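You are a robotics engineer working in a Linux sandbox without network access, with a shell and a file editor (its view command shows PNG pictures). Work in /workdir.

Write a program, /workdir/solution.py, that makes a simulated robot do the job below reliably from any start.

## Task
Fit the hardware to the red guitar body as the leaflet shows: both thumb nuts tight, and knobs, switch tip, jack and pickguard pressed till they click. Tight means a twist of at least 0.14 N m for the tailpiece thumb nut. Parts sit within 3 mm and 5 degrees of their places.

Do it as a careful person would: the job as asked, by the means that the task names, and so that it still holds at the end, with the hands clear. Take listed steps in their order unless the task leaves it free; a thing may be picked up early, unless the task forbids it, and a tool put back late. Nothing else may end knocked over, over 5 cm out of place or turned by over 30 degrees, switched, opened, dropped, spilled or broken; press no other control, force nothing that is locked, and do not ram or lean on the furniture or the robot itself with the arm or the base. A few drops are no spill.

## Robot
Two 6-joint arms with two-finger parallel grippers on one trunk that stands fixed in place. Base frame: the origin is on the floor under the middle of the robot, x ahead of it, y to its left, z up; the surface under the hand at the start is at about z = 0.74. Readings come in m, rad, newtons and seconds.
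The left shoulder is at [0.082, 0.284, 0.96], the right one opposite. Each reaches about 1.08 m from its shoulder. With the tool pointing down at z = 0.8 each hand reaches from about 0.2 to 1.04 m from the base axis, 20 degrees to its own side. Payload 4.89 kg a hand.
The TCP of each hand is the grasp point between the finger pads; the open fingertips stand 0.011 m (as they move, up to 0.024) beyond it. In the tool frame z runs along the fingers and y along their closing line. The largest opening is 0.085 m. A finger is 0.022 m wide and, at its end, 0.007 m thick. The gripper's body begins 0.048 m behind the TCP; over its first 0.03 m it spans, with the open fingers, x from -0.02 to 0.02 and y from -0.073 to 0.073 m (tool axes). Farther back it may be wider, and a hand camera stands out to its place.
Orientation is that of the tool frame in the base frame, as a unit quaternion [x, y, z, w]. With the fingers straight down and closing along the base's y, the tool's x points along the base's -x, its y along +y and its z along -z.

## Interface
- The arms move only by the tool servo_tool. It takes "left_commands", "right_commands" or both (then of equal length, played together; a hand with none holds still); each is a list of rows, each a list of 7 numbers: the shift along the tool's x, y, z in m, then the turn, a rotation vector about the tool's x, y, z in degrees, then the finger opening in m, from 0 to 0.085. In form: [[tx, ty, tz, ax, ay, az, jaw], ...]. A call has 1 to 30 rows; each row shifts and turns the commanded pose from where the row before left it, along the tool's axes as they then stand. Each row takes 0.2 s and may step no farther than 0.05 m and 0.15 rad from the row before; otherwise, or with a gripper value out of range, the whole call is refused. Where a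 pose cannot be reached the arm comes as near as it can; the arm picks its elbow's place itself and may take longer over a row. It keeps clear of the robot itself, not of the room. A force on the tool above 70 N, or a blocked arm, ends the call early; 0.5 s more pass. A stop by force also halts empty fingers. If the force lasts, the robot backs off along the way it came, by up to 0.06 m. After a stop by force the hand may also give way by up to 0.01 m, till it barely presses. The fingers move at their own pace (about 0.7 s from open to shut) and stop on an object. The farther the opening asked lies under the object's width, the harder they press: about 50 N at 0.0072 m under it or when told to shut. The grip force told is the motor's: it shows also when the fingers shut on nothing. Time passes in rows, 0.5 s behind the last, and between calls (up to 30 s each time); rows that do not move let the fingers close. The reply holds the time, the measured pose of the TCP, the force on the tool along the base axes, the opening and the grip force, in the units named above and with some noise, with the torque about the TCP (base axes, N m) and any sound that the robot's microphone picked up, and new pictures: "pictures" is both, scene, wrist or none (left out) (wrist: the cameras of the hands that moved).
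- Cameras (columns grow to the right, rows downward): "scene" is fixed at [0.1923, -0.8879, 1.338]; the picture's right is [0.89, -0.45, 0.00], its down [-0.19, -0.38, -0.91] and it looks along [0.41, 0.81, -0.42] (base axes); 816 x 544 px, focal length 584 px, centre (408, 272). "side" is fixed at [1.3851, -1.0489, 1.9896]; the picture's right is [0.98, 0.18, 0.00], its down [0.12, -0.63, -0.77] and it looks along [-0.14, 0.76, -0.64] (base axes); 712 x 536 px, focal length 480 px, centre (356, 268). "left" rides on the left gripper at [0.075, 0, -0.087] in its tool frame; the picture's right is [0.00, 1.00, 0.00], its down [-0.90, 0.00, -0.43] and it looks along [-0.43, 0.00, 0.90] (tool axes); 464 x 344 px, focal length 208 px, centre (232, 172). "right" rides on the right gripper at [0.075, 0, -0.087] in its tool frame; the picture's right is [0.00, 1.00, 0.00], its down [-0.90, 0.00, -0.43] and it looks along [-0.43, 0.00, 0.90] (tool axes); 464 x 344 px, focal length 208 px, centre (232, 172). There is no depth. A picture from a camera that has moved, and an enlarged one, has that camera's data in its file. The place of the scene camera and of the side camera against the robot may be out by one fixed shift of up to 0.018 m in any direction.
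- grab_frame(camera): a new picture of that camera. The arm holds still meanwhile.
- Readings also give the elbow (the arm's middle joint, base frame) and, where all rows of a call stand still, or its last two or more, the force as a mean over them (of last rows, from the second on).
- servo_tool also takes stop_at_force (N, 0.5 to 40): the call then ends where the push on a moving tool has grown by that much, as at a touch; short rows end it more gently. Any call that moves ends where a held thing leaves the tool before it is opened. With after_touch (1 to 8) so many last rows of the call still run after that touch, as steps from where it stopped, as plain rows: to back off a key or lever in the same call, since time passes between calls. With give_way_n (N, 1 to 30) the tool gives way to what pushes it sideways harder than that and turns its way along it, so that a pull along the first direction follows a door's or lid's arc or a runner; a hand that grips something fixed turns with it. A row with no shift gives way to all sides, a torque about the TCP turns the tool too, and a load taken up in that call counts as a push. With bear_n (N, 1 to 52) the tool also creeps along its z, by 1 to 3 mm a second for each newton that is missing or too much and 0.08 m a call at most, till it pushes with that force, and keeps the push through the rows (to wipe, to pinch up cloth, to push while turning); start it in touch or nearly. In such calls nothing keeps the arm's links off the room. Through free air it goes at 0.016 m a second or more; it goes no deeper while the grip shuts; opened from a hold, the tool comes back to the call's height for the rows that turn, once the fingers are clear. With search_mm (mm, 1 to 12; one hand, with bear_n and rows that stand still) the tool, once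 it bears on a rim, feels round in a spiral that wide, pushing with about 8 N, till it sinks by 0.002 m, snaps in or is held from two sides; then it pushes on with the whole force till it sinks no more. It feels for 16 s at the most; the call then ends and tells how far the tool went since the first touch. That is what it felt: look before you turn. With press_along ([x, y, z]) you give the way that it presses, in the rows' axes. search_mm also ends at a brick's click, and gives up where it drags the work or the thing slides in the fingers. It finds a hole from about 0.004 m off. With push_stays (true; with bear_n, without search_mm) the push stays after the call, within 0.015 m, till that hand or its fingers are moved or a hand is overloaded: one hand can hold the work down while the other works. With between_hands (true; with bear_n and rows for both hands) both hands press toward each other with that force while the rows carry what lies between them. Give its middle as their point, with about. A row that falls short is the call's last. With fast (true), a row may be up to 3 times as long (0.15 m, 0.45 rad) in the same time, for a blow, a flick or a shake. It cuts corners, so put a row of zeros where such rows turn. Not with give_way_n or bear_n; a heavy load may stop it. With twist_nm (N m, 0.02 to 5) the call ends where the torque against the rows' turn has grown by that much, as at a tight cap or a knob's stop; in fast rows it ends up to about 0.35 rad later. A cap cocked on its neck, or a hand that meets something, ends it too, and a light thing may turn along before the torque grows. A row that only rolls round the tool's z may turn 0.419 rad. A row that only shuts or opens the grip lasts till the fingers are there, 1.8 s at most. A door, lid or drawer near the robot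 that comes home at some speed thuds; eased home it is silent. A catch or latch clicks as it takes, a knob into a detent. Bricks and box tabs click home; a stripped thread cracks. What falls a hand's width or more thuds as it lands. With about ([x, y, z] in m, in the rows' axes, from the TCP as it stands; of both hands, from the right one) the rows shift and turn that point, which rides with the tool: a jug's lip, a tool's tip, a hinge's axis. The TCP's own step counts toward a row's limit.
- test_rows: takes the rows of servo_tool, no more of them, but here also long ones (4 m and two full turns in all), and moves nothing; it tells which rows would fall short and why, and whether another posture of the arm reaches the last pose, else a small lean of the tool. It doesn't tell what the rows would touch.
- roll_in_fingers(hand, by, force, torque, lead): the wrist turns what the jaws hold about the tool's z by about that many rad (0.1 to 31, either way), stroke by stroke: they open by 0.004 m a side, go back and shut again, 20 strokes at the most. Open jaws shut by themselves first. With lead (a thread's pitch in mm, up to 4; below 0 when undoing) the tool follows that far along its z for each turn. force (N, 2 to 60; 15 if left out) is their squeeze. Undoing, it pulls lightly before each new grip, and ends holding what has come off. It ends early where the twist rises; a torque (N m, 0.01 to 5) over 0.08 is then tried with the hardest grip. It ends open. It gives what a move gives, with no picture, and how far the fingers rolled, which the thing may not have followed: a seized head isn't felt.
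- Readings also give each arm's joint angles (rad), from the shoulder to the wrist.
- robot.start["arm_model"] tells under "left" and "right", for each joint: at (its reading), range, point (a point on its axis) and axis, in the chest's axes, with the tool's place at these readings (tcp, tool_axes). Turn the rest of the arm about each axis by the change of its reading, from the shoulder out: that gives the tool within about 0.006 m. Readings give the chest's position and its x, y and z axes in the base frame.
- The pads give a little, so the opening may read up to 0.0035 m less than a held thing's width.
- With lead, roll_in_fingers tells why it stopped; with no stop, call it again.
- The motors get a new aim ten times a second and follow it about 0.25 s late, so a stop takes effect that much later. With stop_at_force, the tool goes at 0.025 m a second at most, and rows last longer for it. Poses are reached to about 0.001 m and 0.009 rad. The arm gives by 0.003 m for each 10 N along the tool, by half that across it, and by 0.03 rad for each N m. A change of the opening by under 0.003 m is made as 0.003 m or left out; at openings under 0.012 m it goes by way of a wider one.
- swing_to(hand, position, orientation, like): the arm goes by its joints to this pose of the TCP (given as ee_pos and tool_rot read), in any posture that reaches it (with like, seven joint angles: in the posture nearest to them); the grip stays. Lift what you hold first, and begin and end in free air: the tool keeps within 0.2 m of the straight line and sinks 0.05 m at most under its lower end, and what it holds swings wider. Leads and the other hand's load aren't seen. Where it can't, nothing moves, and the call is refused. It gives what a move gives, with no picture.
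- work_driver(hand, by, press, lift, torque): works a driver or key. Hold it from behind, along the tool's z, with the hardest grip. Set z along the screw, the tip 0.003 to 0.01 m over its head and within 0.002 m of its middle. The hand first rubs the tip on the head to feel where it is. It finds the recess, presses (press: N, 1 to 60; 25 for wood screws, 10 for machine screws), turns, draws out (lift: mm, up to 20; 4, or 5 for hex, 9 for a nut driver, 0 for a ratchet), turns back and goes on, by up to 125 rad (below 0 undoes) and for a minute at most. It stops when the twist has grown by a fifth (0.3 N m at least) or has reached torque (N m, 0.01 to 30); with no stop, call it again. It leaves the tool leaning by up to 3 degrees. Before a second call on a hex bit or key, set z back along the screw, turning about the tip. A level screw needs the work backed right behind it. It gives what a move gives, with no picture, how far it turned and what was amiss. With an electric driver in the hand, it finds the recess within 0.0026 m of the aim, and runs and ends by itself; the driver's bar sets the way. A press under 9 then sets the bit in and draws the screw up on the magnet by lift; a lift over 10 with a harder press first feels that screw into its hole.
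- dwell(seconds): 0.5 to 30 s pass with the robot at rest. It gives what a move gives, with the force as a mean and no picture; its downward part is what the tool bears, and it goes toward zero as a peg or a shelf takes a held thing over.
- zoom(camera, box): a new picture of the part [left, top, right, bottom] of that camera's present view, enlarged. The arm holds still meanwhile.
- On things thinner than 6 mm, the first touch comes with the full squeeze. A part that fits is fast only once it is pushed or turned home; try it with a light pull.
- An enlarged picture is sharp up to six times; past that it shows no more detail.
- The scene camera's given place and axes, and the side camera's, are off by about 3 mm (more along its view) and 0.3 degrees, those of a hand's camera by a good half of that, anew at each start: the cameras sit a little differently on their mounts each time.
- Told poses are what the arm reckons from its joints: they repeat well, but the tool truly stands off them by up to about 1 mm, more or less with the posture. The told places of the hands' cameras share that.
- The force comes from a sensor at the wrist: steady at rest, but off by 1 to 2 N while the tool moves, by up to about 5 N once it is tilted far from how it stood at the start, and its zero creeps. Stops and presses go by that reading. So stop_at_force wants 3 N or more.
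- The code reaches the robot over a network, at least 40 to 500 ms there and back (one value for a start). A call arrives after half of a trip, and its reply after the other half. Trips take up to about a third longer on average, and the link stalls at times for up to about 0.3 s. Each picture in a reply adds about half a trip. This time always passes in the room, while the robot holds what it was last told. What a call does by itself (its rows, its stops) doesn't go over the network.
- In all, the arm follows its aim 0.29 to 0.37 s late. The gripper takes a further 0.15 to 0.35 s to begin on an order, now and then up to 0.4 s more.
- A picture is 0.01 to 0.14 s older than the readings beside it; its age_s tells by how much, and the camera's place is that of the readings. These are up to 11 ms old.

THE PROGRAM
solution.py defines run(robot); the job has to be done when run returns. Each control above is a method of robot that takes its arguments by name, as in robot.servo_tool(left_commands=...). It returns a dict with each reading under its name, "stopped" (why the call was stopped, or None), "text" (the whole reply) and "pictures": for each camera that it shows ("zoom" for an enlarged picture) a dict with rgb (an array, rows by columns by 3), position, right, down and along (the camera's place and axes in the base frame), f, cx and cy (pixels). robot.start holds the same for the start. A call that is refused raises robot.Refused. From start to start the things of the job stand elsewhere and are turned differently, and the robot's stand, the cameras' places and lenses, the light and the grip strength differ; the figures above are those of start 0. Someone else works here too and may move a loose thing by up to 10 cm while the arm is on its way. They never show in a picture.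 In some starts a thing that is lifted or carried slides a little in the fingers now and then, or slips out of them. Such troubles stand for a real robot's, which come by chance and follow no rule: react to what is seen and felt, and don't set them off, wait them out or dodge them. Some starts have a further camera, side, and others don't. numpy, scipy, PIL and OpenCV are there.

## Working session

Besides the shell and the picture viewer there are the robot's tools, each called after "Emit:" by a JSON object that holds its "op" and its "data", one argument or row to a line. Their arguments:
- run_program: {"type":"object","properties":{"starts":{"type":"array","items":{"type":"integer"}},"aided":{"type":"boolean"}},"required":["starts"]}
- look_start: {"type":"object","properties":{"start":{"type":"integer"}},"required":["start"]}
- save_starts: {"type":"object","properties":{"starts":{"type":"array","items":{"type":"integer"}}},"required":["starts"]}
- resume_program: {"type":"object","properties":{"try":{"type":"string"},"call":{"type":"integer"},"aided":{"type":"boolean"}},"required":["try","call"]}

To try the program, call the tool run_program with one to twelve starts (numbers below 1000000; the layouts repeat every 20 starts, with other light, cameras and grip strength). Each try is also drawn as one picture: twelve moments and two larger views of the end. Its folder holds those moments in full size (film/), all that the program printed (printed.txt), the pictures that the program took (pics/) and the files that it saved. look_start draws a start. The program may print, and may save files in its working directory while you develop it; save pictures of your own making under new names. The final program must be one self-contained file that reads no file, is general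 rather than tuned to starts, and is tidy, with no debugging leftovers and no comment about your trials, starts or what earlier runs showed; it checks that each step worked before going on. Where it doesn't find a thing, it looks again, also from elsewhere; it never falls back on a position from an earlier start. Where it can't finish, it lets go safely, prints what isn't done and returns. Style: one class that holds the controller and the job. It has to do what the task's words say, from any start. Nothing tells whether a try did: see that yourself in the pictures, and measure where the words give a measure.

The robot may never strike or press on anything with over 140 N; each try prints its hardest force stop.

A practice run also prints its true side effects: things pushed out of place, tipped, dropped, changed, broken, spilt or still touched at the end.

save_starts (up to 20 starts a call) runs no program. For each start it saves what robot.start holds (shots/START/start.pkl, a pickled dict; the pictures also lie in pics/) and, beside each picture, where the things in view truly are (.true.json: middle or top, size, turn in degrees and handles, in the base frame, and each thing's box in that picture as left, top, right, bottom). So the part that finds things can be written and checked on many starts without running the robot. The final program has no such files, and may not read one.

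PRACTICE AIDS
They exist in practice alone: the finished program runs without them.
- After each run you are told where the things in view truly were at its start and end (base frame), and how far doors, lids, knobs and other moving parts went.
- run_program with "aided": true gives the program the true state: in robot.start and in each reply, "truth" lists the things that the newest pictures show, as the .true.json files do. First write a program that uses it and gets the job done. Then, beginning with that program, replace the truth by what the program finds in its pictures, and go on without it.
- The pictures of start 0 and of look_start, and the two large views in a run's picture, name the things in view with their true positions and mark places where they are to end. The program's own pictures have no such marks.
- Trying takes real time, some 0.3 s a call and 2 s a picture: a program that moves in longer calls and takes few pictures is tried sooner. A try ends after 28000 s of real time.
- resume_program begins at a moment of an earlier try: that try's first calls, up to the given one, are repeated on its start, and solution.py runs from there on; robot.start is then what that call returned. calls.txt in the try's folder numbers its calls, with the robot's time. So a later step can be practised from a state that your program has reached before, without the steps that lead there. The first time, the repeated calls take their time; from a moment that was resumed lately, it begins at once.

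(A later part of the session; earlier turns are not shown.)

```bash
cd /workdir && cat src/c_parts.py src/i_job.py
```

```text
# ---------------------------------------------------------------- the guitar and its hardware
# The body's axes: x toward the neck, y away from the control cavity, z = 0 on its face.

BOARD_LEVEL, TABLE_LEVEL = -38 * MM, -47 * MM
BOARD_OUTLINE = oblong(800, 320, at=(11, -20))
FIXTURES = [(oblong(30, 29, at=(291, -45)), 13), *[(oblong(9, 25, at=(x, -119)), 17) for x in (310, 342)]]
BODY_OUTLINE = np.array([
    (-169, 0), (-165, -68), (-152, -102), (-130, -124), (-96, -130), (-48, -126), (0, -116), (48, -106),
    (136, -110), (156, -102), (161, -86), (143, -64), (146, -45), (172, -34), (174, -4), (172, 30),
    (186, 58), (189, 78), (160, 95), (132, 102), (88, 97), (48, 87), (24, 89), (-12, 102), (-52, 120),
    (-84, 125), (-112, 122), (-136, 110), (-156, 84), (-167, 52)], float)
GUARD_OUTLINE = np.array([
    (-59.5, 17.4), (-58.9, 10.8), (-55.1, 3.6), (-50.2, -2.1), (-43.8, -6.8), (-35.2, -11.2), (-25.9, -14.7),
    (-15.3, -18.0), (-5.2, -20.3), (8.1, -22.5), (25.5, -24.0), (39.1, -23.8), (47.1, -22.9), (55.2, -21.0),
    (60.3, -17.7), (61.5, -13.8), (60.2, -7.2), (56.0, 4.4), (55.9, 14.8), (54.5, 19.2), (49.4, 22.3),
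    (40.7, 23.8), (29.0, 24.4), (-2.5, 24.1), (-31.4, 24.6), (-45.1, 24.2), (-56.1, 22.0)])
STRINGS = (np.arange(6) - 2.5) * 10.22
SHAFTS, LEVER = (-45, -12, 21), 50


def body_drawing():
    pieces = [pocket(oblong(34.7, 84.6, 6.15, (x, 0))) for x in (-3.9, 86.2)]
    pieces += [pocket(oblong(114.5, 21.5, at=(-69.1, -89))), pocket(oblong(44, 51.9, at=(136.4, 0)), 3),
               mark(circle(16, (-142, -20)), 0), mark(circle(4.7, (44.2, -71.1)), 0),
               mark(circle(4.7, (104.3, -71.1)), 0)]
    for sign in (1, -1):
        post, stud = (-44, 37.05 * sign), (-88, 41.1 * sign)
        pieces += [mark(circle(16.4, post), 5.1), rod(3.7, 5.1, 14.7, post, sharp=()),
                   mark(circle(14.3, stud), 3.2), rod(5.9, 3.2, 21.3, stud, sharp=())]
    return pieces


def board_drawing():
    level = BOARD_LEVEL / MM
    return [mark(BOARD_OUTLINE, level)] + [block(outline, level, level + height) for outline, height in FIXTURES]


def stand_drawing(height):
    """The leaflet on its stand, about the middle of its lower edge, up to a height on the page."""
    page = block(oblong(420, height, at=(0, height / 2)), -0.5, 0, sharp=(1,))
    if height < 297:
        page.edges = [tuple(column[1:] for column in page.edges[1])]
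    return [placed(page, turn("x", 63), (0, 0, 3))]


def part_drawings():
    """Each kind of part upright about its middle, with its length along x."""
    case = oblong(84.4, 34.45, 6.65)
    pickup = [solid((-12.25, oblong(82, 32, 5.5)), (-10.5, case), (10, case), (12.25, oblong(83.2, 33.25, 6.05)),
                    sharp=(1, 3))] + [mark(circle(5.25, (x, 0)), 13.15) for x in STRINGS]
    bar = oblong(87, 13, 4)
    bridge = [solid((-6.5, bar), (1.4, bar), (2.4, oblong(85, 11, 3)), sharp=(0,))]
    bridge += [solid((2.4, oblong(9.05, 5.8, at=(x, 0))), (6.2, oblong(9.05, 0.3, at=(x, 0))), sharp=(0,))
               for x in STRINGS]
    bar, face = oblong(99.4, 17.5, 7.9), oblong(96.2, 14.3, 6.3)
    tailpiece = [solid((-5.6, face), (-4.1, bar), (4.2, bar), (5.7, face), sharp=(1,))]
    guard = [block(GUARD_OUTLINE, 5.5, 8, sharp=(1,))]
    for sign in (1, -1):
        bridge += [mark(circle(4.15, (37.07 * sign, 0)), z, facing) for z, facing in ((2.4, 1), (-6.5, -1))]
        tailpiece += [mark(circle(6.35, (41 * sign, 0)), z, facing) for z, facing in ((5.7, 1), (-5.6, -1))]
        tailpiece += [placed(mark(circle(2.4, (x, -0.6 * sign), 8), 8.75), turn("x", 90 * sign)) for x in STRINGS]
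        peg = (30 * sign, 0)
        guard += [mark(circle(5.85, peg), 8.4), rod(9, -1, 5.5, peg, sharp=(0,)), rod(4.8, -8.5, -1, peg, sharp=())]
    nut = [lathed((-5.5, 19.7), (-4.75, 21.2), (4.75, 21.2), (5.5, 19.7)),
           mark(circle(6.55), 5.5), mark(circle(6.55), -5.5, -1)]
    jack = [rod(15.8, -13.2, 4.4, sharp=(0,)), lathed((4.4, 30), (6.2, 32.15), (7.5, 19), sharp=(1,)),
            rod(17.1, 7.5, 13.45, sides=6), mark(circle(6.15), 13.45)]
    plate = [block(oblong(113, 21), -15.2, -1.2, sharp=(0,)), block(oblong(132.1, 29.3, 12.3), -1.2, 0, sharp=(1,)),
             rod(9.75, 0, 6.3, (LEVER, 0), sharp=(1,)), rod(3.2, 6.3, 13.1, (LEVER, 0), sharp=(1,))]
    plate += [rod(5.7, 2.4, 11.7, (x, 0), sharp=(1,)) for x in SHAFTS]
    knob = [lathed((-8, 20.6), (-7.1, 22.15), (-1.6, 22.4), (6.45, 20.2), (8, 17.15), sharp=(1, 4)),
            mark(circle(6.2), -8, -1)]
    tip = [lathed((-7.85, 10.45), (-5.65, 11.8), (4.9, 11.8), (7.85, 6.15)), mark(circle(3.55), -7.85, -1)]
    plug = [rod(14.3, -14, 13), rod(12.5, -19, -14), rod(6.3, -49, -19, sharp=()), rod(7, 13, 22, sharp=())]
    return {"black pickup": pickup, "cream pickup": pickup, "bridge": bridge, "tailpiece": tailpiece,
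            "thumb nut": nut, "jack": jack, "control plate": plate, "knob": knob, "switch tip": tip,
            "pickguard": guard, "patch plug": plug}


def pinch(rotation, middle, width, span, length=0.0, step=0.0, cost=0.0, offsets=(0,), tapers=False):
    """Where the pads may close on a part: along the y of these axes, about middle.

    They meet it between the heights in span, over length along x; the second
    pad's place lies higher than the first's by step. The pads' middle may lie
    off the part's by any of the offsets. A part that tapers meets a pad's corner.
    """
    patch = lattice((-length / 2, 0, span[0]), (length / 2, 0, span[1]), 2.0)
    return SimpleNamespace(pose=frame(np.array(middle) * MM, rotation), width=width * MM, cost=cost, tapers=tapers,
                           patches=[(patch + sign * step / 2 * UP) * MM for sign in (1, -1)], offsets=offsets)


def bar_pinches(width, span, places, thickness=None):
    """Across a bar's sides and, for one that lies on its side, across its top and bottom."""
    pinches = [pinch(np.eye(3), (x, 0, 0), width, span, 24, cost=abs(x) / 25) for x in places]
    if thickness:
        low, high = thickness
        pinches += [pinch(turn("x", 90), (x, 0, (low + high) / 2), high - low, (2 - width / 2, width / 2 - 2), 24,
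                          cost=2 + abs(x) / 25) for x in places]
    return pinches


def round_pinches(width, span, cost=0.0):
    return [pinch(turn("z", around), (0, 0, 0), width, span, cost=cost, offsets=(0, 3, -3, 6, -6))
            for around in range(0, 180, 15)]


def end_pinch(height, radius):
    """Across the two ends of a round part that lies on its side."""
    return [pinch(turn("x", 90), (0, 0, 0), height, (-radius, radius), 2 * radius, offsets=(0, 3, -3, 6, -6, 9, -9))]


def edge_pinch(middle, width, thickness, skew, cost, tapers=False):
    """Across the edges of a thin plate, askew by so many degrees."""
    lean = np.radians(skew)
    return pinch(turn("x", skew), middle, width * np.cos(lean) + thickness * abs(np.sin(lean)), (-1, 1),
                 step=width * np.sin(lean), cost=cost + abs(skew) / 4, tapers=tapers)


def plate_pinches():
    """Across the control plate's edges, askew if need be, and across the box under it, between the shafts."""
    pinches = bar_pinches(29.2, (-1.5, 0), (0, 15, -15, 30, -30)) + bar_pinches(21, (-14, -3), (4.5, -28.5), (-15.2, 0))
    return pinches + [edge_pinch((x, 0, -0.6), 29.2, 1.2, skew, abs(x) / 25)
                      for x in (0, 15, -15) for skew in (10, -10, 20, -20)]


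def guard_pinches():
    """Across the pickguard's long edges, a little askew if need be, and across both its pegs."""
    pinches = [pinch(turn("z", 90), (0, 0, 0), 69, (-1, 5), cost=2)]
    for x, skew in itertools.product((-28, -20, -10, 0, 12, 25), range(-15, 16, 5)):
        curved = np.interp(min(x + 11, 30), *GUARD_OUTLINE[1:12].T)
        pinches.append(edge_pinch((x, (24.3 + curved) / 2, 6.75), 24.3 - curved, 2.5, skew, abs(x - 10) / 25, True))
    return pinches


def grip_row(pose, width, cost, approach=None, span=None):
    """The tool's pose and opening once the fingers are shut, and before, if they turn the part in shutting."""
    return pose, width, cost, pose if approach is None else approach, span or width


def guard_face_grips():
    """The pickguard mostly leans on one edge. These grips take the raised edge by its faces and swing it up."""
    for x, sign, slant, swing, side in itertools.product((-25, -10, 5, 20, 35), (1, -1), (0, 25, -25),
                                                         (0, 8, 16, 24), (0, 180)):
        edge = 24.3 if sign > 0 else np.interp(x, *GUARD_OUTLINE[1:15].T)
        axes = turn("z", slant) @ turn("x", 90 * sign) @ turn("z", side)
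        pose = frame(np.array([x, edge - 14 * sign, 6.75]) * MM - fingertip_reach(0) * axes[:, 2], axes)
        hinge = frame((0, -24 * sign * MM, 6.75 * MM))
        span = 6 * MM + 2 * (abs(edge) + 24) * MM * np.sin(np.radians(swing))
        yield grip_row(pose, 2.5 * MM, 3 + abs(x) / 40 + abs(slant) / 25 + swing / 12,
                       hinge @ frame(rotation=turn("x", swing * sign)) @ inverse(hinge) @ pose, span)


def pinch_grips(pinches, skin):
    """All tool poses, in the part's axes, in which the pads get a fair bite on it."""
    for spot in pinches:
        tip, boxes = fingertip_reach(spot.width), hand_boxes(spot.width + 1.6 * MM)[:7]
        for lean, side in itertools.product(range(0, 360, 15), (0, 180)):
            axes = turn("y", lean) @ turn("z", side)
            patches = [patch @ axes for patch in spot.patches]
            nearest = max(patch[:, 2].min() for patch in patches)
            shifts = np.array([(x * MM, 0, nearest + depth * MM - tip) for x in spot.offsets
                               for depth in (2, 2.7, 3.5, 4.5, 5.5, 7, 9, 12)])
            inside = [patch - shifts[:, None] for patch in patches]
            bites = np.min([np.minimum(np.minimum(tip - p[..., 2], 0.012 - np.abs(p[..., 0])),
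                                       p[..., 2] - tip + 0.036).max(axis=1) for p in inside], axis=0)
            bites -= spot.tapers * 11 * MM * abs(axes[0, 2])
            points = place(inverse(spot.pose), skin) @ axes
            points = points[(np.abs(points[:, 1]) > spot.width / 2 + 0.8 * MM) | (points[:, 2] < nearest - 0.03)]
            struck = in_boxes(points[::3] - shifts[:, None], boxes).any(axis=1)
            for shift, bite in zip(shifts[~struck], bites[~struck]):
                if bite > 1.5 * MM:
                    yield grip_row(spot.pose @ frame(axes @ shift, axes), spot.width,
                                   spot.cost + 12 * MM / min(bite, 9 * MM) + abs(shift[0]) / 0.02)


def grip_table(kind):
    rows = [*pinch_grips(kind.pinches, kind.skin), *(guard_face_grips() if kind.name == "pickguard" else ())]
    return SimpleNamespace(**dict(zip(("pose", "width", "cost", "approach", "span"), map(np.array, zip(*rows)))))


def bar_attitudes(rolls, pitches, step, period):
    return np.array([turn("z", yaw) @ turn("y", pitch) @ turn("x", roll)
                     for roll, pitch, yaw in itertools.product(rolls, pitches, np.arange(0, period, step))])


def round_attitudes(count, spins=(0,)):
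    return np.array([aligning(UP, axis) @ turn("z", around)
                     for axis in [UP, -UP, *sphere_points(count)] for around in spins])


def unlike(kind, one, other):
    """Whether a part's outline differs clearly between two attitudes."""
    if kind.round:
        return 20 < angle(one[:, 2], other[:, 2]) < (160 if kind.screws else 181)
    return all(np.trace((one @ same).T @ other) < 1 + 2 * np.cos(np.radians(20)) for same in kind.turns)


def shape_of(name, drawing, spacing=1.0, **traits):
    """All that is needed to look for a thing in pictures."""
    model = edge_model(drawing, spacing)
    corners = np.vstack([shape.corners for shape in model.solids.values()])
    radius = np.linalg.norm(corners, axis=1).max()
    shown = visible_edges(model, np.array([0.2, 0.2, 1]) * (0.25 + 3 * radius))
    traits = {"turns": [np.eye(3)], "round": False, "corners": corners, **traits}
    return SimpleNamespace(name=name, drawing=drawing, model=model, radius=radius, outlines={},
                           edge_length=model.length[shown].sum(), **traits)


def catalogue():
    """The kinds of loose thing.

    colour bounds hue, saturation and value; turns are a part's symmetries; rolls
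    are the ways a long part mostly lies; entry is the way from the first touch
    to the seat; presses are the places along it for pushing it home; steady is
    the lean (degrees) from which it falls back upright; cocks weighs the risk
    of seating it with a leaning hand.
    """
    half = [np.eye(3), turn("z", 180)]
    white, places = ((0, 0, 0.6), (360, 0.25, 1)), (0, 10, -10, 20, -20)
    pickup = dict(pinches=bar_pinches(34.3, (-10, 11.5), (0, 12, -12, 22, -22), (-12.25, 13)), turns=half,
                  rolls=(0, 90, 180), entry=14.5)
    hexagon = [pinch(turn("z", around), (0, 0, 0), 14.8, (8, 13.4), 6) for around in (0, 60, 120)]
    kinds = {
        "black pickup": dict(colour=((0, 0, 0), (360, 1, 0.52)), **pickup),
        "cream pickup": dict(colour=((10, 0.04, 0.55), (100, 0.5, 1)), **pickup),
        "bridge": dict(pinches=bar_pinches(13, (-6, 1.5), places, (-6.5, 6.3)), turns=half, rolls=(0, 90, 180),
                       entry=9.6, colour=((0, 0, 0), (360, 0.8, 1))),
        "tailpiece": dict(pinches=bar_pinches(17.6, (-5, 3.7), places, (-5.5, 5.5)), turns=half, rolls=(0, 90),
                          entry=18, upright_bias=0.14),
        "thumb nut": dict(pinches=round_pinches(21, (-4.7, 4.7)) + end_pinch(11, 6), round=True, entry=7, screws=True,
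                          upright_bias=0, steady=30),
        "jack": dict(pinches=hexagon + round_pinches(32, (4.4, 6.4), 2) + round_pinches(15.7, (-13, 0), 2),
                     round=True, entry=18, clicks=True),
        "control plate": dict(pinches=plate_pinches(), rolls=(0, 25, -25, 72, -72, 135, -135), entry=14),
        "knob": dict(pinches=round_pinches(22, (-7, 4)) + end_pinch(16, 5.5), round=True, entry=11, clicks=True,
                     steady=30, colour=((24, 0.42, 0.45), (56, 1, 1))),
        "switch tip": dict(pinches=round_pinches(11.8, (-5.6, 4.9)) + end_pinch(15.7, 2), round=True, entry=9,
                           clicks=True, cocks=8, colour=white),
        "pickguard": dict(pinches=guard_pinches(), rolls=(0, 16, -16, 32, -32, 50, -50, 180), entry=7.5, clicks=True,
                          presses=(0, 0.03, -0.03), colour=white),
        "patch plug": dict(pinches=[], round=True, colour=((0, 0.45, 0.2), (360, 1, 1)), upright_bias=0)}
    defaults = dict(clicks=False, screws=False, presses=(0,), steady=10, cocks=1, upright_bias=0.05,
                    colour=((0, 0, 0), (360, 0.55, 1)))
    for name, drawing in part_drawings().items():
        kind = kinds[name] = shape_of(name, drawing, **{**defaults, **kinds[name]})
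        kind.skin = skin_of(kind.model)
        kind.press_points = at_height([(x, 0) for x in kind.presses], kind.corners[:, 2].max())
        kind.grips = grip_table(kind) if kind.pinches else None
        if name == "patch plug":
            kind.likely = kind.possible = bar_attitudes((90,), (0,), 4, 360)
        elif kind.round:
            kind.likely = round_attitudes(60)
            kind.possible = round_attitudes(300, (0, 20, 40) if name == "jack" else (0,))
        else:
            kind.likely = bar_attitudes(kind.rolls, (0,), 4, 360 // len(kind.turns))
            kind.possible = bar_attitudes(range(0, 360, 15), (0, 11, -11, 22, -22), 3, 360 // len(kind.turns))
        kind.propped = kind.likely
        if not kind.round:
            leaning = bar_attitudes((0, 16, -16), (0, 11, -11, 20, -20), 4, 360 // len(kind.turns))
            kind.propped = np.vstack([kind.likely, leaning])
        kind.upright = kind.possible[kind.possible[:, 2, 2] > kind.possible[:, 2, 2].max() - 1e-4]
    return kinds


def leaflet():
    """The steps in their order: the kind of part and its seat, in the body's axes."""
    across, plate = turn("z", 90), np.array([-69.1, -89, 1.5])
    seats = [("black pickup", (-3.9, 0, -2.6), across), ("cream pickup", (86.2, 0, -2.6), across),
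             ("bridge", (-44, 0, 11.8), across), ("tailpiece", (-88, 0, 9), across),
             ("thumb nut", (-88, 41.1, 20), None), ("thumb nut", (-88, -41.1, 20), None),
             ("jack", (-142, -20, -4.5), None), ("control plate", plate, None)]
    seats += [("knob", plate + (x, 0, 10), None) for x in SHAFTS]
    seats += [("switch tip", plate + (LEVER, 0, 13.5), None), ("pickguard", (74.25, -71.1, 1), None)]
    return [(name, frame(np.array(position) * MM, rotation)) for name, position, rotation in seats]

    # ------------------------------------------------------------ the job

    def offsets(self, step, pose):
        """How far a pose lies from the step's seat: sideways, upward and in degrees."""
        seat = self.seat_of(step)
        shift = pose[:3, 3] - seat[:3, 3]
        leans = [np.degrees(np.linalg.norm(rotvec((seat[:3, :3] @ same).T @ pose[:3, :3]))) for same in step.kind.turns]
        lean = angle(pose[:3, 2], seat[:3, 2]) if step.kind.round else min(leans)
        return np.linalg.norm(shift[:2]), shift[2], lean

    def sits_right(self, step, pose):
        aside, above, lean = self.offsets(step, pose)
        return aside < 2 * MM and above < (1.5 if step.kind.screws else 2.5) * MM and lean < 4.5

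    def drive_home(self, step, pose):
        """Screws a nut down, or presses a part till it clicks."""
        if step.kind.screws:
            step.fast = self.tighten(step.hand, pose[:3, 3], jammed=step.fast)
            return
        for point in step.kind.press_points:
            self.press(step.hand, place(pose, point))
            if step.fast:
                return

    def finish(self, step):
        """Checks what lies on the step's seat and drives it home; a part that sits badly is noted as loose."""
        kind = step.kind
        for tries_left in (3, 2, 1, 0):
            pose = self.examine(step)
            if pose is None:
                self.lose(kind, (self.body @ step.placed)[:3, 3])
                step.placed = None
                raise RuntimeError(f"the {kind.name} is not on its seat")
            aside, above, lean = self.offsets(step, pose)
            step.fast |= not kind.screws and (not kind.clicks or (tries_left < 2 and above < 0.7 * MM))
            if step.fast and self.sits_right(step, pose):
                step.fitted = pose
                return
            entered = aside < 2.5 * MM and lean < 12 and above < (kind.entry - 2.5 * kind.clicks) * MM
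            if not (tries_left and entered and (kind.clicks or kind.screws)):
                break
            self.drive_home(step, self.body @ pose)
        step.placed = None
        self.note(kind, self.body @ pose)
        raise RuntimeError(f"the {kind.name} does not sit right")

    def holder(self):
        return next((hand for hand in HANDS if self.held[hand]), None)

    def advance(self, step):
        """Takes the step's part one move on: into the fingers, the other hand, onto the board or onto its seat."""
        hand = self.holder()
        if self.body_doubted:
            self.look_for_body(hand or HANDS[0])
        elif hand:
            held = self.held[hand]
            onward = {"seat": self.insert, "pass": self.pass_over}.get(held.aim)
            if not (onward and held.tries < 2 and onward(hand, step)):
                self.set_down(hand, step)
        elif step.placed is not None:
            self.finish(step)
        else:
            part = self.choose_part(step)
            plan = self.plan(part, step, self.inspect(part))
            if plan and (self.tries_at(part) % 6 < 5 or self.on_body(part.pose[:3, 3])):
                self.pick(part, plan)
            elif not self.push(part):
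                self.make_room(part, step)
        return step.fitted is not None

    def recover(self):
        """After trouble: notes a part that has left the fingers, and gets the hands into free air."""
        for hand in HANDS:
            held, tool = self.held[hand], self.tool(hand)
            if held:
                self.set_jaw(hand, 0.0)
                if self.is_empty(hand):
                    self.held[hand] = None
                    self.lose(held.kind, tool[:3, 3])
            if self.room_on_way(hand, tool[None])[0] < 0.015:
                self.servo(hand, self.line(tool, shifted(tool, 0.03 * UP), 6 * MM), rest=1)

    def persist(self, action, *arguments):
        """Repeats an action, recovering from its troubles, till it tells that it is done or hope is gone."""
        troubles = self.vain_searches = self.detours = 0
        self.tried_grips.clear()
        self.map_ground()
        while troubles + self.detours < 40 and self.vain_searches < 6:
            try:
                if action(*arguments):
                    return True
            except TROUBLES as trouble:
                troubles += 1
                self.report(trouble)
                with contextlib.suppress(*TROUBLES):
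                    self.recover()
        return False

    @staticmethod
    def report(trouble):
        print(f"Trying again: {trouble}.")

    def open_steps(self):
        return [step for step in self.steps if step.fitted is None]

    def fit_all(self):
        return all(self.persist(self.advance, step) for step in self.open_steps())

    def review(self):
        """Looks the guitar over, half by half, and reopens each step whose part is no longer in its place."""
        if self.body_doubted:
            self.look_for_body(HANDS[0])
        for side in (1, -1):
            middle = place(self.body, (0.068 * side - 0.012, -0.025, 0))
            views = self.look_round(self.nearest_hand(middle), middle, 0.085)
            self.refit_body(views)
            for step in self.steps:
                if step.fitted is not None and (step.seat[0, 3] + 0.012) * side > 0 and not self.is_there(step, views):
                    step.placed, step.fitted = step.fitted, None
        return True

    def is_there(self, step, views):
        share, pose = self.fit_on_seat(step.kind, self.body @ step.fitted, self.among_fittings(step, views))
        return step.fast and share > 0.45 and self.sits_right(step, inverse(self.body) @ pose)

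    def stand_clear(self):
        """Sets down what is still held and takes both hands out of the way."""
        if self.holder():
            self.set_down(self.holder(), self.open_steps()[0])
        for hand in HANDS:
            self.park(hand)
        return True

    def work(self):
        if self.take_bearings():
            for reviews_left in (2, 1, 0):
                if not (self.open_steps() and self.fit_all() and reviews_left):
                    break
                self.persist(self.review)
            self.persist(self.stand_clear)
        undone = ", ".join(step.kind.name for step in self.open_steps())
        print(f"Not fitted: {undone}." if undone else "All the hardware is fitted.")
```

```bash
cd /workdir && cat src/g_plan.py
```

```text
    # ------------------------------------------------------------ the room on the table

    @staticmethod
    def cells(points):
        """The terrain map's rows and columns, one a millimetre, under these points."""
        index = np.rint((np.asarray(points)[..., :2] - MAP_CORNER) / MM).astype(int).clip(0, MAP_SIZE - 1)
        return index[..., 0], index[..., 1]

    def board_spots(self):
        return place(self.bench, at_height(lattice((-370, -165), (390, 125), 15), BOARD_LEVEL / MM) * MM)

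    def height_map(self, clouds):
        """The highest point of the clouds at and next to each cell of the map."""
        heights = np.zeros(MAP_SIZE, np.float32)
        for points in clouds:
            np.maximum.at(heights, self.cells(points), points[:, 2].astype(np.float32))
        return cv2.dilate(heights, np.ones((3, 3), np.uint8))

    def map_ground(self):
        """Maps what parts may lie on: table, board, body and fitted parts, also with their edges moved a little."""
        level = self.bench[2, 3]
        ground = np.full(MAP_SIZE, level + TABLE_LEVEL, np.float32)
        slabs = [(self.bench, BOARD_OUTLINE, BOARD_LEVEL)]
        slabs += [(self.bench, outline, BOARD_LEVEL + height * MM) for outline, height in FIXTURES]
        for pose, outline, top in slabs + [(self.body, BODY_OUTLINE, 0.0)]:
            rows, columns = self.cells(place(pose, at_height(outline, 0) * MM))
            cv2.fillPoly(ground, [np.c_[columns, rows].astype(np.int32)], float(level + top))
        ground = np.maximum(ground, self.height_map(self.fitted_skins()))
        limits = [grow(ground, np.ones((5, 5), np.uint8)) for grow in (cv2.erode, cv2.dilate)]
        self.terrain = SimpleNamespace(ground=ground, ground_limits=limits)
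        self.map_terrain()

    def map_terrain(self, without=None):
        """Maps the height of all that is known on the table, but for one part."""
        terrain = self.terrain
        clouds = [*self.clutter.values(), place(self.body_on_map(), self.body_skin), *self.fitted_skins()]
        clouds += [place(part.pose, part.kind.skin) for part in self.loose if part is not without]
        terrain.things = self.height_map(clouds)
        terrain.near = np.maximum(terrain.things, cv2.dilate(terrain.ground, np.ones((3, 3), np.uint8)))
        terrain.wide, terrain.far = (cv2.dilate(terrain.near, np.ones((size, size), np.uint8)) for size in (5, 17))

    def body_on_map(self):
        return shifted(self.body, (self.bench[2, 3] - self.body[2, 3]) * UP)

    def fitted_skins(self):
        return [place(self.body_on_map() @ step.fitted, step.kind.skin)
                for step in self.steps if step.fitted is not None]

    def height_over(self, heights, poses, points):
        """For each pose, how far the lowest of the points placed by it lies above a map."""
        lows = []
        for first in range(0, len(poses), 500):
            some = poses[first:first + 500]
            world = points @ some[:, :3, :3].transpose(0, 2, 1) + some[:, None, :3, 3]
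            lows.append((world[..., 2] - heights[self.cells(world)]).min(axis=1))
        return np.concatenate(lows)

    def room(self, tools, opening, wide=False):
        """The clearance under the hand at each tool pose."""
        fingers, rest = hand_points(opening)
        return np.minimum(self.height_over(self.terrain.wide if wide else self.terrain.near, tools, fingers),
                          self.height_over(self.terrain.far, tools, rest) - 3 * MM)

    def room_on_way(self, hand, tools):
        """The clearance of the hand and its load in passing, with an allowance for parts not seen yet."""
        held = self.held[hand]
        points = np.vstack(hand_points(held.width if held else max(self.jaw[hand], self.opening(hand))))
        if held:
            points = np.vstack([points, place(held.pose, held.kind.skin[::4])])
        return self.height_over(np.maximum(self.terrain.far, self.bench[2, 3] - 0.01), tools, points)

    def way_is_free(self, tool, opening, direction):
        tools = np.array([shifted(tool, direction * far) for far in (0.005, 0.012, 0.022, 0.04)])
        return self.room(tools, opening).min() > 0

    def can_reach(self, hand, *tools):
        for tool in tools:
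            key = (hand, *np.rint(tool[:3, 3] / 0.008), *np.rint(tool[:3, ::2].ravel() / 0.06))
            if key not in self.reachable:
                self.reachable[key] = self.solve(hand, tool) is not None
            if not self.reachable[key]:
                return False
        return True

    def can_take(self, hand, tool, spread):
        """Whether the hand can come up to this grip along its fingers, and lift from there."""
        back = -tool[:3, 2]
        return (self.can_reach(hand, tool, shifted(tool, 0.04 * back), shifted(tool, 0.05 * UP))
                and self.way_is_free(tool, spread, back))

    # ------------------------------------------------------------ choosing grips

    @staticmethod
    def lean_cost(tools):
        lean = np.degrees(np.arccos(np.clip(-tools[..., 2, 2], -1, 1)))
        return np.where(lean < 62, lean / 25 + (lean / 45) ** 4, np.inf)

    def yaw_cost(self, hand, tools):
        """Favours the camera on the robot's side of the hand."""
        outward = unit((tools[..., :3, 3] - self.shoulder(hand))[..., :2])
        return 0.4 * (1 + (tools[..., :2, 0] * outward).sum(axis=-1))

    def pick_options(self, part):
        """The grips for which there is room round the part: their indices, tool poses, openings and costs."""
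        grips = part.kind.grips
        gap = self.height_over(self.terrain.ground, part.pose[None], part.kind.skin)[0]
        tools = shifted(part.pose, -gap * UP if abs(gap) < 3 * MM else 0) @ grips.approach
        costs = grips.cost + self.lean_cost(tools)
        spreads = np.zeros(len(costs))
        sizes = np.c_[grips.width, grips.span].round(3)
        for width, span in np.unique(sizes, axis=0):
            index = np.flatnonzero((sizes == (width, span)).all(axis=1) & np.isfinite(costs))
            if len(index):
                pads = np.vstack([lattice(*box, 1.0) for box in hand_boxes(width)[:4]])
                index = index[self.height_over(self.terrain.ground, tools[index], pads) > 0.4 * MM]
            for extra, wide, cost in ((14, True, 0), (8, True, 0.7), (8, False, 2), (4, False, 4)):
                if len(index):
                    free = self.room(tools[index], span + extra * MM, wide) > 0.4 * MM
                    spreads[index[free]] = span + extra * MM
                    costs[index[free]] += cost
                    index = index[~free]
        for tool in self.tried_grips:
            alike = (np.einsum("nij,ij->n", tools[:, :3, :3], tool[:3, :3]) > 2.9)
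            costs[alike & (np.linalg.norm(tools[:, :3, 3] - tool[:3, 3], axis=1) < 0.012)] += 3
        index = np.flatnonzero(spreads)
        return index, tools[index], spreads[index], costs[index]

    def seat_of(self, step):
        """Where the step's part belongs, in the body's axes; knobs and tip go by the plate as it was fitted."""
        plate = next(other for other in self.steps if other.kind.name == "control plate")
        if step.kind.name in ("knob", "switch tip") and plate.fitted is not None:
            return plate.fitted @ inverse(plate.seat) @ step.seat
        return step.seat

    def seating(self, hand, step, grip, width):
        """The best way round to seat a part held by this grip: (cost, turn, way left at release), or None."""
        kind = step.kind
        spins = [turn("z", around) for around in range(0, 360, 15)] if kind.round else [np.eye(3)]
        turns = np.array([frame(rotation=one @ other) for one in spins for other in kind.turns])
        tools = self.body_on_map() @ self.seat_of(step) @ turns @ grip
        costs = kind.cocks * self.lean_cost(tools) + self.yaw_cost(hand, tools)
        if kind.screws:
            centred = np.linalg.norm(inverse(grip)[:2, 3]) < 1.5 * MM
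            costs[(tools[:, 2, 2] > -np.cos(np.radians(4))) | (not centred)] = np.inf
        index = np.flatnonzero(np.isfinite(costs))
        if not len(index):
            return None
        short = np.maximum(0.5 * MM - self.room(tools[index], width + 6 * MM), 0)
        cramped = self.room(tools[index], width + 6 * MM, True) + short < 0
        costs = costs[index] + short / (2 * MM) + 2 * cramped
        for k in np.argsort(costs):
            tool = tools[index[k]]
            if short[k] < 0.35 * kind.entry * MM and self.can_reach(hand, tool, shifted(tool, 0.04 * UP)):
                return SimpleNamespace(cost=costs[k], turn=turns[index[k]], short=short[k])
        return None

    def attitudes(self, kind, grips, widths, lying):
        """For each grip the best way to set the part down: its pose over a floor at z = 0, and the cost.

        The part ends upright or, if lying is set, on its side. It may be let go
        leaning a little, or just above the floor, where the fingers need the room.
        """
        ups, steady = [UP], kind.steady
        if lying:
            sides = unit(np.cross(grips[:, :3, 1], UP))
            ups, steady = [sides, -sides], 10
        corners = np.vstack([lattice(*box, 1.0) for box in hand_boxes(np.median(widths) + 4 * MM)])
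        corners[32:] += 0.006 * np.sign(corners[32:]) * [1, 1, 0]
        best = np.full(len(grips), np.inf), np.tile(np.eye(4), (len(grips), 1, 1))
        for up, lean in itertools.product(ups, range(0, steady + 1, 10)):
            up = np.broadcast_to(up, (len(grips), 3))
            toward = unit(-grips[:, :3, 2] + up * (up * grips[:, :3, 2]).sum(axis=1, keepdims=True) + 1e-6)
            z = unit(up * np.cos(np.radians(lean)) + toward * np.sin(np.radians(lean)))
            x = unit(np.cross(grips[:, :3, 1], z))
            poses = np.tile(np.eye(4), (len(grips), 1, 1))
            poses[:, :3, :3] = np.stack([x, np.cross(z, x), z], axis=1)
            poses[:, 2, 3] = -(z @ kind.corners.T).min(axis=1)
            tools = poses @ grips
            drop = np.maximum(0.8 * MM - (tools[:, 2, :3] @ corners.T).min(axis=1) - tools[:, 2, 3], 0)
            poses[:, 2, 3] += drop
            costs = self.lean_cost(tools) + 2 * lean / steady + np.where(drop < 0.012, drop / (1.2 * MM), np.inf)
            better = (costs < best[0]) & (np.abs(grips[:, 2, 1]) < 0.5)
            best[0][better], best[1][better] = costs[better], poses[better]
        return best

    def as_it_lies(self, kind, pose):
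        """The attitude of a part in this pose, over a floor at z = 0."""
        rotation = self.bench[:3, :3].T @ pose[:3, :3]
        return frame(-(kind.corners @ rotation[2]).min() * UP, rotation)

    def landing_spots(self, hand, point, step):
        """Free places on the board, best first, from which a hand can take the part on to its seat."""
        spots = self.board_spots()
        even = np.abs(self.terrain.near - spots[0, 2]) < 1 * MM
        space = cv2.distanceTransform(even.astype(np.uint8), cv2.DIST_L2, 5)[self.cells(spots)] * MM
        within = {one: np.linalg.norm((np.vstack([spots, (self.body @ step.seat)[:3, 3]]) - self.shoulder(one))[:, :2],
                                      axis=1) < UPRIGHT_REACH for one in HANDS}
        onward = np.any([within[one][:-1] & within[one][-1] for one in HANDS], axis=0)
        costs = np.linalg.norm(spots - point, axis=1) + 12 * np.maximum(0.05 - space, 0)
        costs += 2.0 * ~onward + 1.0 * ~within[hand][:-1]
        chosen = []
        for k in np.argsort(costs):
            if space[k] > 0.022 and all(np.linalg.norm(spots[k] - other) > 0.04 for other in chosen):
                chosen.append(spots[k])
        return chosen[:6]

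    def landing(self, hand, kind, spots, attitude, grip, width, drop=1.5 * MM):
        """The part's pose for letting it go at the first spot that suits, its top toward the robot, or None."""
        skin = kind.skin[::3]
        for spot in spots:
            poses = np.array([frame(spot, self.bench[:3, :3] @ turn("z", around)) @ attitude
                              for around in range(0, 360, 15)])
            rise = np.maximum(-self.height_over(self.terrain.near, poses, skin),
                              0.5 * MM - self.room(poses @ grip, width + 6 * MM, True)).clip(0)
            under = self.terrain.ground[self.cells(skin @ poses[:, :3, :3].transpose(0, 2, 1) + spot)]
            free = (rise < drop) & (under.min(axis=1) > spot[2] - 1 * MM)
            poses[:, 2, 3] += rise
            tools = poses @ grip
            for k in np.argsort(self.yaw_cost(hand, tools) + rise / (2 * MM) + 1.5 * poses[:, 0, 2]):
                if free[k] and self.can_take(hand, tools[k], width + 6 * MM):
                    return poses[k]
        return None

    @staticmethod
    def hands_clash(giver, width, taker, spread, margin=3 * MM):
        """Whether the hands would touch as one comes up to the part and the other draws back from it."""
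        boxes, points = hand_boxes(width + 8 * MM), np.vstack(hand_points(spread))
        between = inverse(giver) @ taker
        poses = [between @ frame(shift) for shift in [(0, 0, 0), (0, 0, -0.02), *TAKER_LOOKS]]
        poses += [shifted(between, (0, 0, back)) for back in (0.02, 0.05)]
        return any(in_boxes(place(pose, points), boxes, margin).any() for pose in poses)

    def meeting(self, giver, kind, spots, grips, widths):
        """The part's pose, low over a free spot, in which both hands reach their grips from their own sides."""
        up = -unit(grips[0][:3, 2] + grips[1][:3, 2])
        left = unit(grips[1][:3, 2] - grips[0][:3, 2]) * SIDE[giver]
        for spot, yaw, tilt in itertools.product(spots, (0, 25, -25), (0, 15, -15)):
            pose = frame(spot, turn("z", yaw) @ turn("y", tilt) @ np.array([np.cross(left, up), left, up]))
            rooms = [self.room((pose @ grip)[None], width + 0.025, True)[0] for grip, width in zip(grips, widths)]
            pose[2, 3] += 0.018 - min(*rooms, self.height_over(self.terrain.far, pose[None], kind.skin[::4])[0])
            ways = [[pose @ grip @ frame((0, 0, -back)) for back in (0, 0.12)] for grip in grips]
            if (pose[2, 3] < spot[2] + 0.1 and self.can_reach(giver, *ways[0])
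                    and self.can_reach(OTHER[giver], *ways[1])):
                return pose
        return None

    def passing(self, giver, step, grip, width, spots):
        """The other hand's best grip for taking the held part over in the air and seating it, or None."""
        kind, taker = step.kind, OTHER[giver]
        grips = kind.grips
        apart = np.degrees(np.arccos(np.clip(grips.pose[:, :3, 2] @ grip[:3, 2], -1, 1)))
        costs = grips.cost + self.lean_cost(grips.pose) + np.maximum(apart - 90, 0) / 20
        costs[(apart < 60) | (apart > 135) | (grips.width < THIN)] = np.inf
        best = None
        for k in np.argsort(costs)[:1500]:
            if not np.isfinite(costs[k]) or (best and costs[k] >= best.cost):
                break
            spread = grips.width[k] + 14 * MM
            key = (kind.name, taker, k)
            if key not in self.seatings:
                self.seatings[key] = self.seating(taker, step, grips.pose[k], grips.width[k])
            seating = self.seatings[key]
            if seating is None or self.hands_clash(grip, width, grips.pose[k], spread):
                continue
            cost = costs[k] + seating.cost - self.lean_cost(grips.pose[k])
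            if best is None or cost < best.cost:
                pose = self.meeting(giver, kind, spots, (grip, grips.pose[k]), (width, grips.width[k]))
                if pose is not None:
                    best = SimpleNamespace(cost=cost, aim="seat", pose=pose, grip=grips.pose[k],
                                           approach=grips.pose[k], width=grips.width[k], spread=spread)
        return best

    def plan(self, part, step, favoured):
        """Chooses hand and grip: straight to the seat if that goes well, else to the board or to the other hand.

        A part that isn't the step's is only set aside. Returns None if the part can't be taken where it lies.
        """
        self.map_terrain(without=part)
        kind, self.seatings = part.kind, {}
        index, tools, spreads, costs = self.pick_options(part)
        grips, widths = kind.grips.pose[index], kind.grips.width[index]
        if not len(index):
            return None
        onward, attitudes, detour = {"seat": kind.cocks * self.lean_cost(grips)}, {}, DETOUR + 2 * self.detours
        aims = [] if kind.name == "pickguard" else ["upright"]
        if kind.round and part.pose[2, 2] < -0.5:
            aims.append("lying")
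        for aim in aims:
            cost, attitudes[aim] = self.attitudes(kind, grips, widths, aim == "lying")
            onward[aim] = cost + detour + 2 * DETOUR * (aim == "lying")
        if not kind.round:
            onward["pass"] = np.full(len(grips), detour + 2.0)
        onward["aside"] = np.full(len(grips), detour + 4.0 * DETOUR)
        attitudes["aside"] = [self.as_it_lies(kind, part.pose)] * len(grips)
        best = SimpleNamespace(cost=np.inf)
        for aim, hand in itertools.product(onward if kind is step.kind else ["aside"], HANDS):
            distance = np.linalg.norm(tools[:, :3, 3] - self.shoulder(hand), axis=1)
            bounds = costs + onward[aim] + self.yaw_cost(hand, tools) + 3 * distance - 2 * (hand == favoured)
            spots, tried = None if aim == "seat" else self.landing_spots(hand, part.pose[:3, 3], step), 0
            for k in np.argsort(bounds)[:3000]:
                if bounds[k] >= best.cost or tried > (600 if aim == "seat" else 40):
                    break
                if not self.can_take(hand, tools[k], spreads[k]):
                    continue
                tried += 1
                if aim == "seat":
                    seating = self.seating(hand, step, grips[k], widths[k])
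                    cost = bounds[k] - onward[aim][k] + seating.cost if seating else np.inf
                elif aim == "pass":
                    passing = self.passing(hand, step, grips[k], widths[k], spots)
                    cost = bounds[k] + passing.cost - 2 if passing else np.inf
                else:
                    pose = self.landing(hand, kind, spots, attitudes[aim][k], grips[k], widths[k])
                    cost = np.inf if pose is None else bounds[k]
                if cost < best.cost:
                    best = SimpleNamespace(cost=cost, aim=aim, hand=hand, grip=grips[k], width=widths[k],
                                           approach=kind.grips.approach[index[k]], spread=spreads[k])
        return best if np.isfinite(best.cost) else None

    def taking_cost(self, kind, pose):
        """The cost of the best grip that either hand can get on a part that lies so."""
        _, tools, spreads, costs = self.pick_options(SimpleNamespace(kind=kind, pose=pose))
        return next((costs[k] for k in np.argsort(costs)[:300]
                     if any(self.can_take(hand, tools[k], spreads[k]) for hand in HANDS)), 30)

    def pushing(self, hand, part, shift):
        """The tool's pose, just behind the part, from which the shut fingers can push it by shift, or None."""
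        middle, points = part.pose[:3, 3], place(part.pose, part.kind.skin[::2])
        heading = heading_of(middle - self.shoulder(hand))
        for tilt, yaw, roll in itertools.product((0, 15, 30, 45), (0, 30, -30, 60, -60), (0, 90, -90, 180)):
            axes = pointing_down(heading + yaw, tilt) @ turn("z", roll)
            tool = frame(middle - fingertip_reach(0) * axes[:, 2], axes)
            while in_boxes(place(inverse(tool), points), hand_boxes(0), 3 * MM).any():
                tool = shifted(tool, -shift / 20)
            way = np.array([shifted(tool, share * shift) for share in np.linspace(0, 1, 9)])
            if self.room(way, 0).min() > 0.5 * MM and self.can_reach(hand, tool, way[-1], shifted(tool, 0.04 * UP)):
                return tool
        return None

    def plan_push(self, part):
        """The hand, its first pose and the shift of a push that leaves the part easier to take, or None.

        A part far from the board's middle is never pushed farther out, where the table ends.
        """
        self.map_terrain(without=part)
        points, options = place(part.pose, part.kind.skin), []
        for shift in (turn("z", around) @ (PUSH, 0, 0) for around in range(0, 360, 20)):
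            way = points + np.linspace(0, 1, 9)[:, None, None] * shift
            caught = (way[..., 2] < self.terrain.near[self.cells(way)] - 2.5 * MM).sum(axis=1)
            start, end = place(inverse(self.bench), part.pose[:3, 3] + [0 * shift, shift])[:, :2]
            if caught.max() <= caught[0] + 2 and (np.abs(end) < np.maximum(np.abs(start), PUSH_FIELD)).all():
                cost = self.taking_cost(part.kind, shifted(part.pose, shift))
                options.append((cost + 10 * np.linalg.norm(end), shift))
        nearest = self.nearest_hand(part.pose[:3, 3])
        for _, shift in sorted(options, key=lambda option: option[0]):
            for hand in (nearest, OTHER[nearest]):
                tool = self.pushing(hand, part, shift)
                if tool is not None:
                    return hand, tool, shift
        return None
```

```bash
cd /workdir && cat dev/rep.py; cat mk.sh; ls runs/037_start441 runs/037_start441/film; cat src/e_fit.py
```

```text
"""offline replay of recorded runs"""
import sys,glob,os,pickle,json,re,time
sys.path.insert(0,'/workdir/dev')
exec(''.join(open(f).read() for f in sorted(glob.glob('/workdir/src/[a-y]_*.py'))))
from vis import load, sheet
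np.set_printoptions(precision=1,suppress=True,linewidth=200)
def P(T): return '%s %s'%((T[:3,3]*1e3).round(1),np.degrees(rotvec(T[:3,:3])).round(1))
_K=[]
_cat=catalogue
def catalogue():
    if not _K: _K.append(_cat())
    return _K[0]
class Rob: Refused=KeyError
class Rep(GuitarJob):
    def __init__(s,run):
        s.dir=glob.glob('/workdir/runs/'+run+'*')[0]; s.start=int(s.dir.split('start')[1]); r=Rob()
        r.start=pickle.load(open(s.dir+'/start.pkl' if os.path.exists(s.dir+'/start.pkl') else f'/workdir/shots/{s.start}/start.pkl','rb'))
        super().__init__(r)
        s.zooms=[int(l.split()[0]) for l in open(s.dir+'/calls.txt') if l.split()[-1]=='zoom']
        fs=sorted(glob.glob(s.dir+'/pics/*_zoom.png'),key=lambda f:int(os.path.basename(f).split('_')[0]))
        s.files=dict(zip(s.zooms,fs)); s.queue=[]
    def truth(s):
        out=[]
        for f in [g for k in range(s.start%20,1000,20) for g in glob.glob(f'/workdir/shots/{k}/pics/*.true.json')]:
            d=json.load(open(f)); d=d if isinstance(d,list) else d['things']
            for t in d:
                if not any(t['name']==u['name'] and t.get('centre')==u.get('centre') for u in out): out.append(t)
        return out
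    def call(s,control,**a):
        assert control=='zoom'
        return {'pictures':{'zoom':load(s.files[s.queue.pop(0)])}}
    def view(s,hand,n,opening=OPEN):
        s.queue=[n]; s.state[hand+'_opening']=opening
        v=s.zoom(hand,(0,0,1,1)); p=v.tool; s.state[hand+'_ee_pos']=p[:3,3]; s.state[hand+'_tool_rot']=Rotation.from_matrix(p[:3,:3]).as_quat(); return v
    def before(s,n,k): return [z for z in s.zooms if z<=n][-k:]
    def restore(s,n):
        d=pickle.load(open(s.dir+'/snap%04d.pkl'%n,'rb')); thaw(s,d)
def overlay(job,view,model,pose,scale=1.5,col=(0,255,0),im=None):
    if im is None: im=cv2.resize(view.rgb,None,fx=scale,fy=scale,interpolation=cv2.INTER_CUBIC)
    for u in project(view,place(pose,model.points[job.edges_in(view,model,pose)])): cv2.circle(im,(int((u[0]*scale-.5)*16),int((u[1]*scale-.5)*16)),10,col,-1,cv2.LINE_AA,4)
    return im

NAMES={'black pickup':'black','cream pickup':'cream','bridge':'saddle','tailpiece':'stop tail','thumb nut':'nut','jack':'jack','control plate':'plate','knob':'knob','switch tip':'tip','pickguard':'guard','patch plug':'plug'}
def bearings(j):
    z=j.zooms; views=[]
    for k,h in enumerate(HANDS):
        j.view(h,z[3*k]); j.queue=list(z[3*k:3*k+2]); assert j.calibrate(h); views.append(j.view(h,z[3*k+2]))
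    assert j.find_body(views)
    j.find_bench(views); return views
def survey_views(j,hand,end):
    ns=j.before(end,24); return [[j.view(hand,n) for n in ns[6*k:6*k+6]] for k in range(4)]
def ortho(j,views,x0,x1,y0,y1,z,res=0.0006):
    xs=np.arange(x1,x0,-res); ys=np.arange(y1,y0,-res)
    X=np.stack([*np.meshgrid(xs,ys,indexing='ij'),np.full((len(xs),len(ys)),z)],-1); im=np.zeros((len(xs),len(ys),3),np.uint8)
    for v in views:
        px=project(v,X); m=((px>0)&(px<v.rgb.shape[1::-1])).all(2); im[m]=sample(v.rgb,px)[m]
    return im,(lambda p:(int(round((y1-p[1])/res)),int(round((x1-p[0])/res))))
import pickle as _pickle
_src=open('/workdir/dev/devbase.py').read(); exec(_src[_src.index('KEEP='):_src.index('class Dev')])
def at(run,call):
    """the job as it stood at the last snapshot up to that call"""
    j=Rep(run); n=max(k for k in (int(f[-8:-4]) for f in glob.glob(j.dir+'/snap*.pkl')) if k<=call)
    thaw(j,open(j.dir+'/snap%04d.pkl'%n,'rb'),True); j.n=n; return j
#!/bin/bash
# usage: mk.sh [dev tail]
cd /workdir
if [ -n "$1" ]; then cat src/[a-y]_*.py dev/devbase.py dev/$1.py > solution.py; else cat src/*.py > solution.py; fi
python3 -m py_compile solution.py && wc -l solution.py
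runs/037_start441:
calls.txt
film
film.png
pics
printed.txt
solution.py

runs/037_start441/film:
00_0s.png
01_32s.png
02_54s.png
03_105s.png
04_132s.png
05_174s.png
06_218s.png
07_271s.png
08_367s.png
09_473s.png
10_618s.png
11_765s.png
    # ------------------------------------------------------------ fitting models to pictures

    @staticmethod
    def smoothed(view, step):
        if step not in view.blurred:
            view.blurred[step] = cv2.GaussianBlur(np.ascontiguousarray(view.rgb), (0, 0), 0.75 * step)
        return view.blurred[step]

    @staticmethod
    def edges_in(view, model, pose):
        """Indices of the model's edge points that lie in the picture and show."""
        back = inverse(pose)
        blockers = [moved(back, shape) for shape in view.blockers]
        index = visible_edges(model, place(back, view.pose[:3, 3]), blockers)
        pixels = project(view, place(pose, model.points[index]))
        return index[((pixels > 3) & (pixels < np.array(view.rgb.shape[1::-1]) - 3)).all(axis=1)]

    @staticmethod
    def covered(views, pose, shapes):
        """Copies of the pictures in which these shapes, at this pose, hide what lies behind them."""
        blockers = [moved(pose, shape) for shape in shapes]
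        return [SimpleNamespace(**{**vars(view), "blockers": view.blockers + blockers}) for view in views]

    def match_edges(self, view, model, pose, index, reach):
        """Looks across each model edge, as far as reach, for the picture's edge.

        Gives the points, their gaps to the edges found (m), the gaps' gradients
        with respect to the points, and how clear each edge is (0 to 1).
        """
        points = place(pose, model.points[index])
        local = place(inverse(view.pose), points)
        pixels = project(view, points)
        along = unit(project(view, points + 1e-4 * model.tangents[index] @ pose[:3, :3].T) - pixels)
        across = along[:, ::-1] * [1, -1]
        grain = local[:, 2] / view.f
        span = max(reach / np.median(grain), 2.0)
        step = int(2 ** np.clip(np.round(np.log2(span / 7)), 0, 3))
        offsets = np.arange(-np.ceil(span / step) - 2, np.ceil(span / step) + 3) * step
        line = pixels[:, None] + offsets[:, None] * across[:, None]
        image = self.smoothed(view, step)
        profile = sum(sample(image, line + k * step * along[:, None]) for k in (-1.5, 0, 1.5)) / 3
        light = np.linalg.norm(profile[:, 1:-1], axis=2)
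        slope = np.linalg.norm(profile[:, 2:] - profile[:, :-2], axis=2) / np.sqrt(0.25 + light / 300)
        left, middle, right = slope[:, :-2], slope[:, 1:-1], slope[:, 2:]
        clear = np.where((middle >= left) & (middle > right), middle ** 2 / (middle ** 2 + 14 ** 2), 0)
        bias = np.exp(-1.5 * (offsets[2:-2] / span) ** 2) * (middle + 1) ** 0.15
        best = np.arange(len(points)), (clear * bias).argmax(axis=1)
        bend = np.minimum(left[best] - 2 * middle[best] + right[best], -1e-6)
        found = offsets[2:-2][best[1]] + step * np.clip(0.5 * (left[best] - right[best]) / bend, -0.5, 0.5)
        gradient = np.c_[across, -(across * local[:, :2]).sum(axis=1) / local[:, 2]] @ view.pose[:3, :3].T
        return SimpleNamespace(points=points, gap=found * grain, gradient=gradient, clear=clear[best],
                               length=model.length[index], grain=grain)

    @staticmethod
    def normal_equations(match, jacobian, reach):
        """Robust least squares terms; each 4 mm of edge counts as one reading."""
        noise = 0.3 * reach + 0.3 * match.grain
        weight = match.clear * match.length / (4 * MM) / noise ** 2 / (1 + (match.gap / noise) ** 2) ** 1.5
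        return jacobian.T @ (jacobian * weight[:, None]), jacobian.T @ (weight * match.gap)

    def fit(self, model, pose, views, reaches=(2.5, 1.6, 1.0, 0.6, 0.4), prior=None):
        """Refines a pose by the pictures' edges.

        prior is (pose, axes, spreads): the expected pose, and its spread in three
        shifts (mm) and three turns (degrees) about those axes.
        """
        expected, axes, spreads = prior or (pose, np.eye(3), (8, 8, 8, 20, 20, 20))
        scaled = np.kron(np.eye(2), axes.T) / (np.array(spreads) * np.repeat([MM, np.pi / 180], 3))[:, None]
        stiffness = scaled.T @ scaled
        for reach in reaches:
            shown = [self.edges_in(view, model, pose) for view in views]
            for _ in range(3):
                error = np.r_[expected[:3, 3] - pose[:3, 3], rotvec(expected[:3, :3] @ pose[:3, :3].T)]
                lhs, rhs = stiffness.copy(), stiffness @ error
                for view, index in zip(views, shown):
                    if len(index):
                        match = self.match_edges(view, model, pose, index, reach * MM)
                        jacobian = np.c_[match.gradient, np.cross(match.points - pose[:3, 3], match.gradient)]
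                        a, b = self.normal_equations(match, jacobian, reach * MM)
                        lhs, rhs = lhs + a, rhs + b
                change = 1.3 * np.linalg.solve(lhs, rhs)
                pose = frame(pose[:3, 3] + change[:3], spin(change[3:]) @ pose[:3, :3])
        return pose

    def best_fit(self, model, seeds, views, reaches, spreads=(8, 8, 8, 20, 20, 20)):
        """Refines each of the seeds and returns the best result: the share of its edges confirmed, and its pose."""
        poses = [self.fit(model, seed, views, reaches, (seed, np.eye(3), spreads)) for seed in seeds]
        return max(((self.agreement(model, pose, views)[0], pose) for pose in poses), key=lambda one: one[0])

    def agreement(self, model, pose, views):
        """The share of the model's visible edges that the pictures confirm, and their length per view."""
        confirmed = total = 0.0
        for view in views:
            index = self.edges_in(view, model, pose)
            if len(index):
                match = self.match_edges(view, model, pose, index, 0.5 * MM)
                near = np.exp(-0.5 * (match.gap / (0.2 * MM + 0.55 * match.grain)) ** 2)
                confirmed += (match.length * match.clear * near).sum()
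                total += match.length.sum()
        return confirmed / max(total, 1e-9), total / len(views)
```

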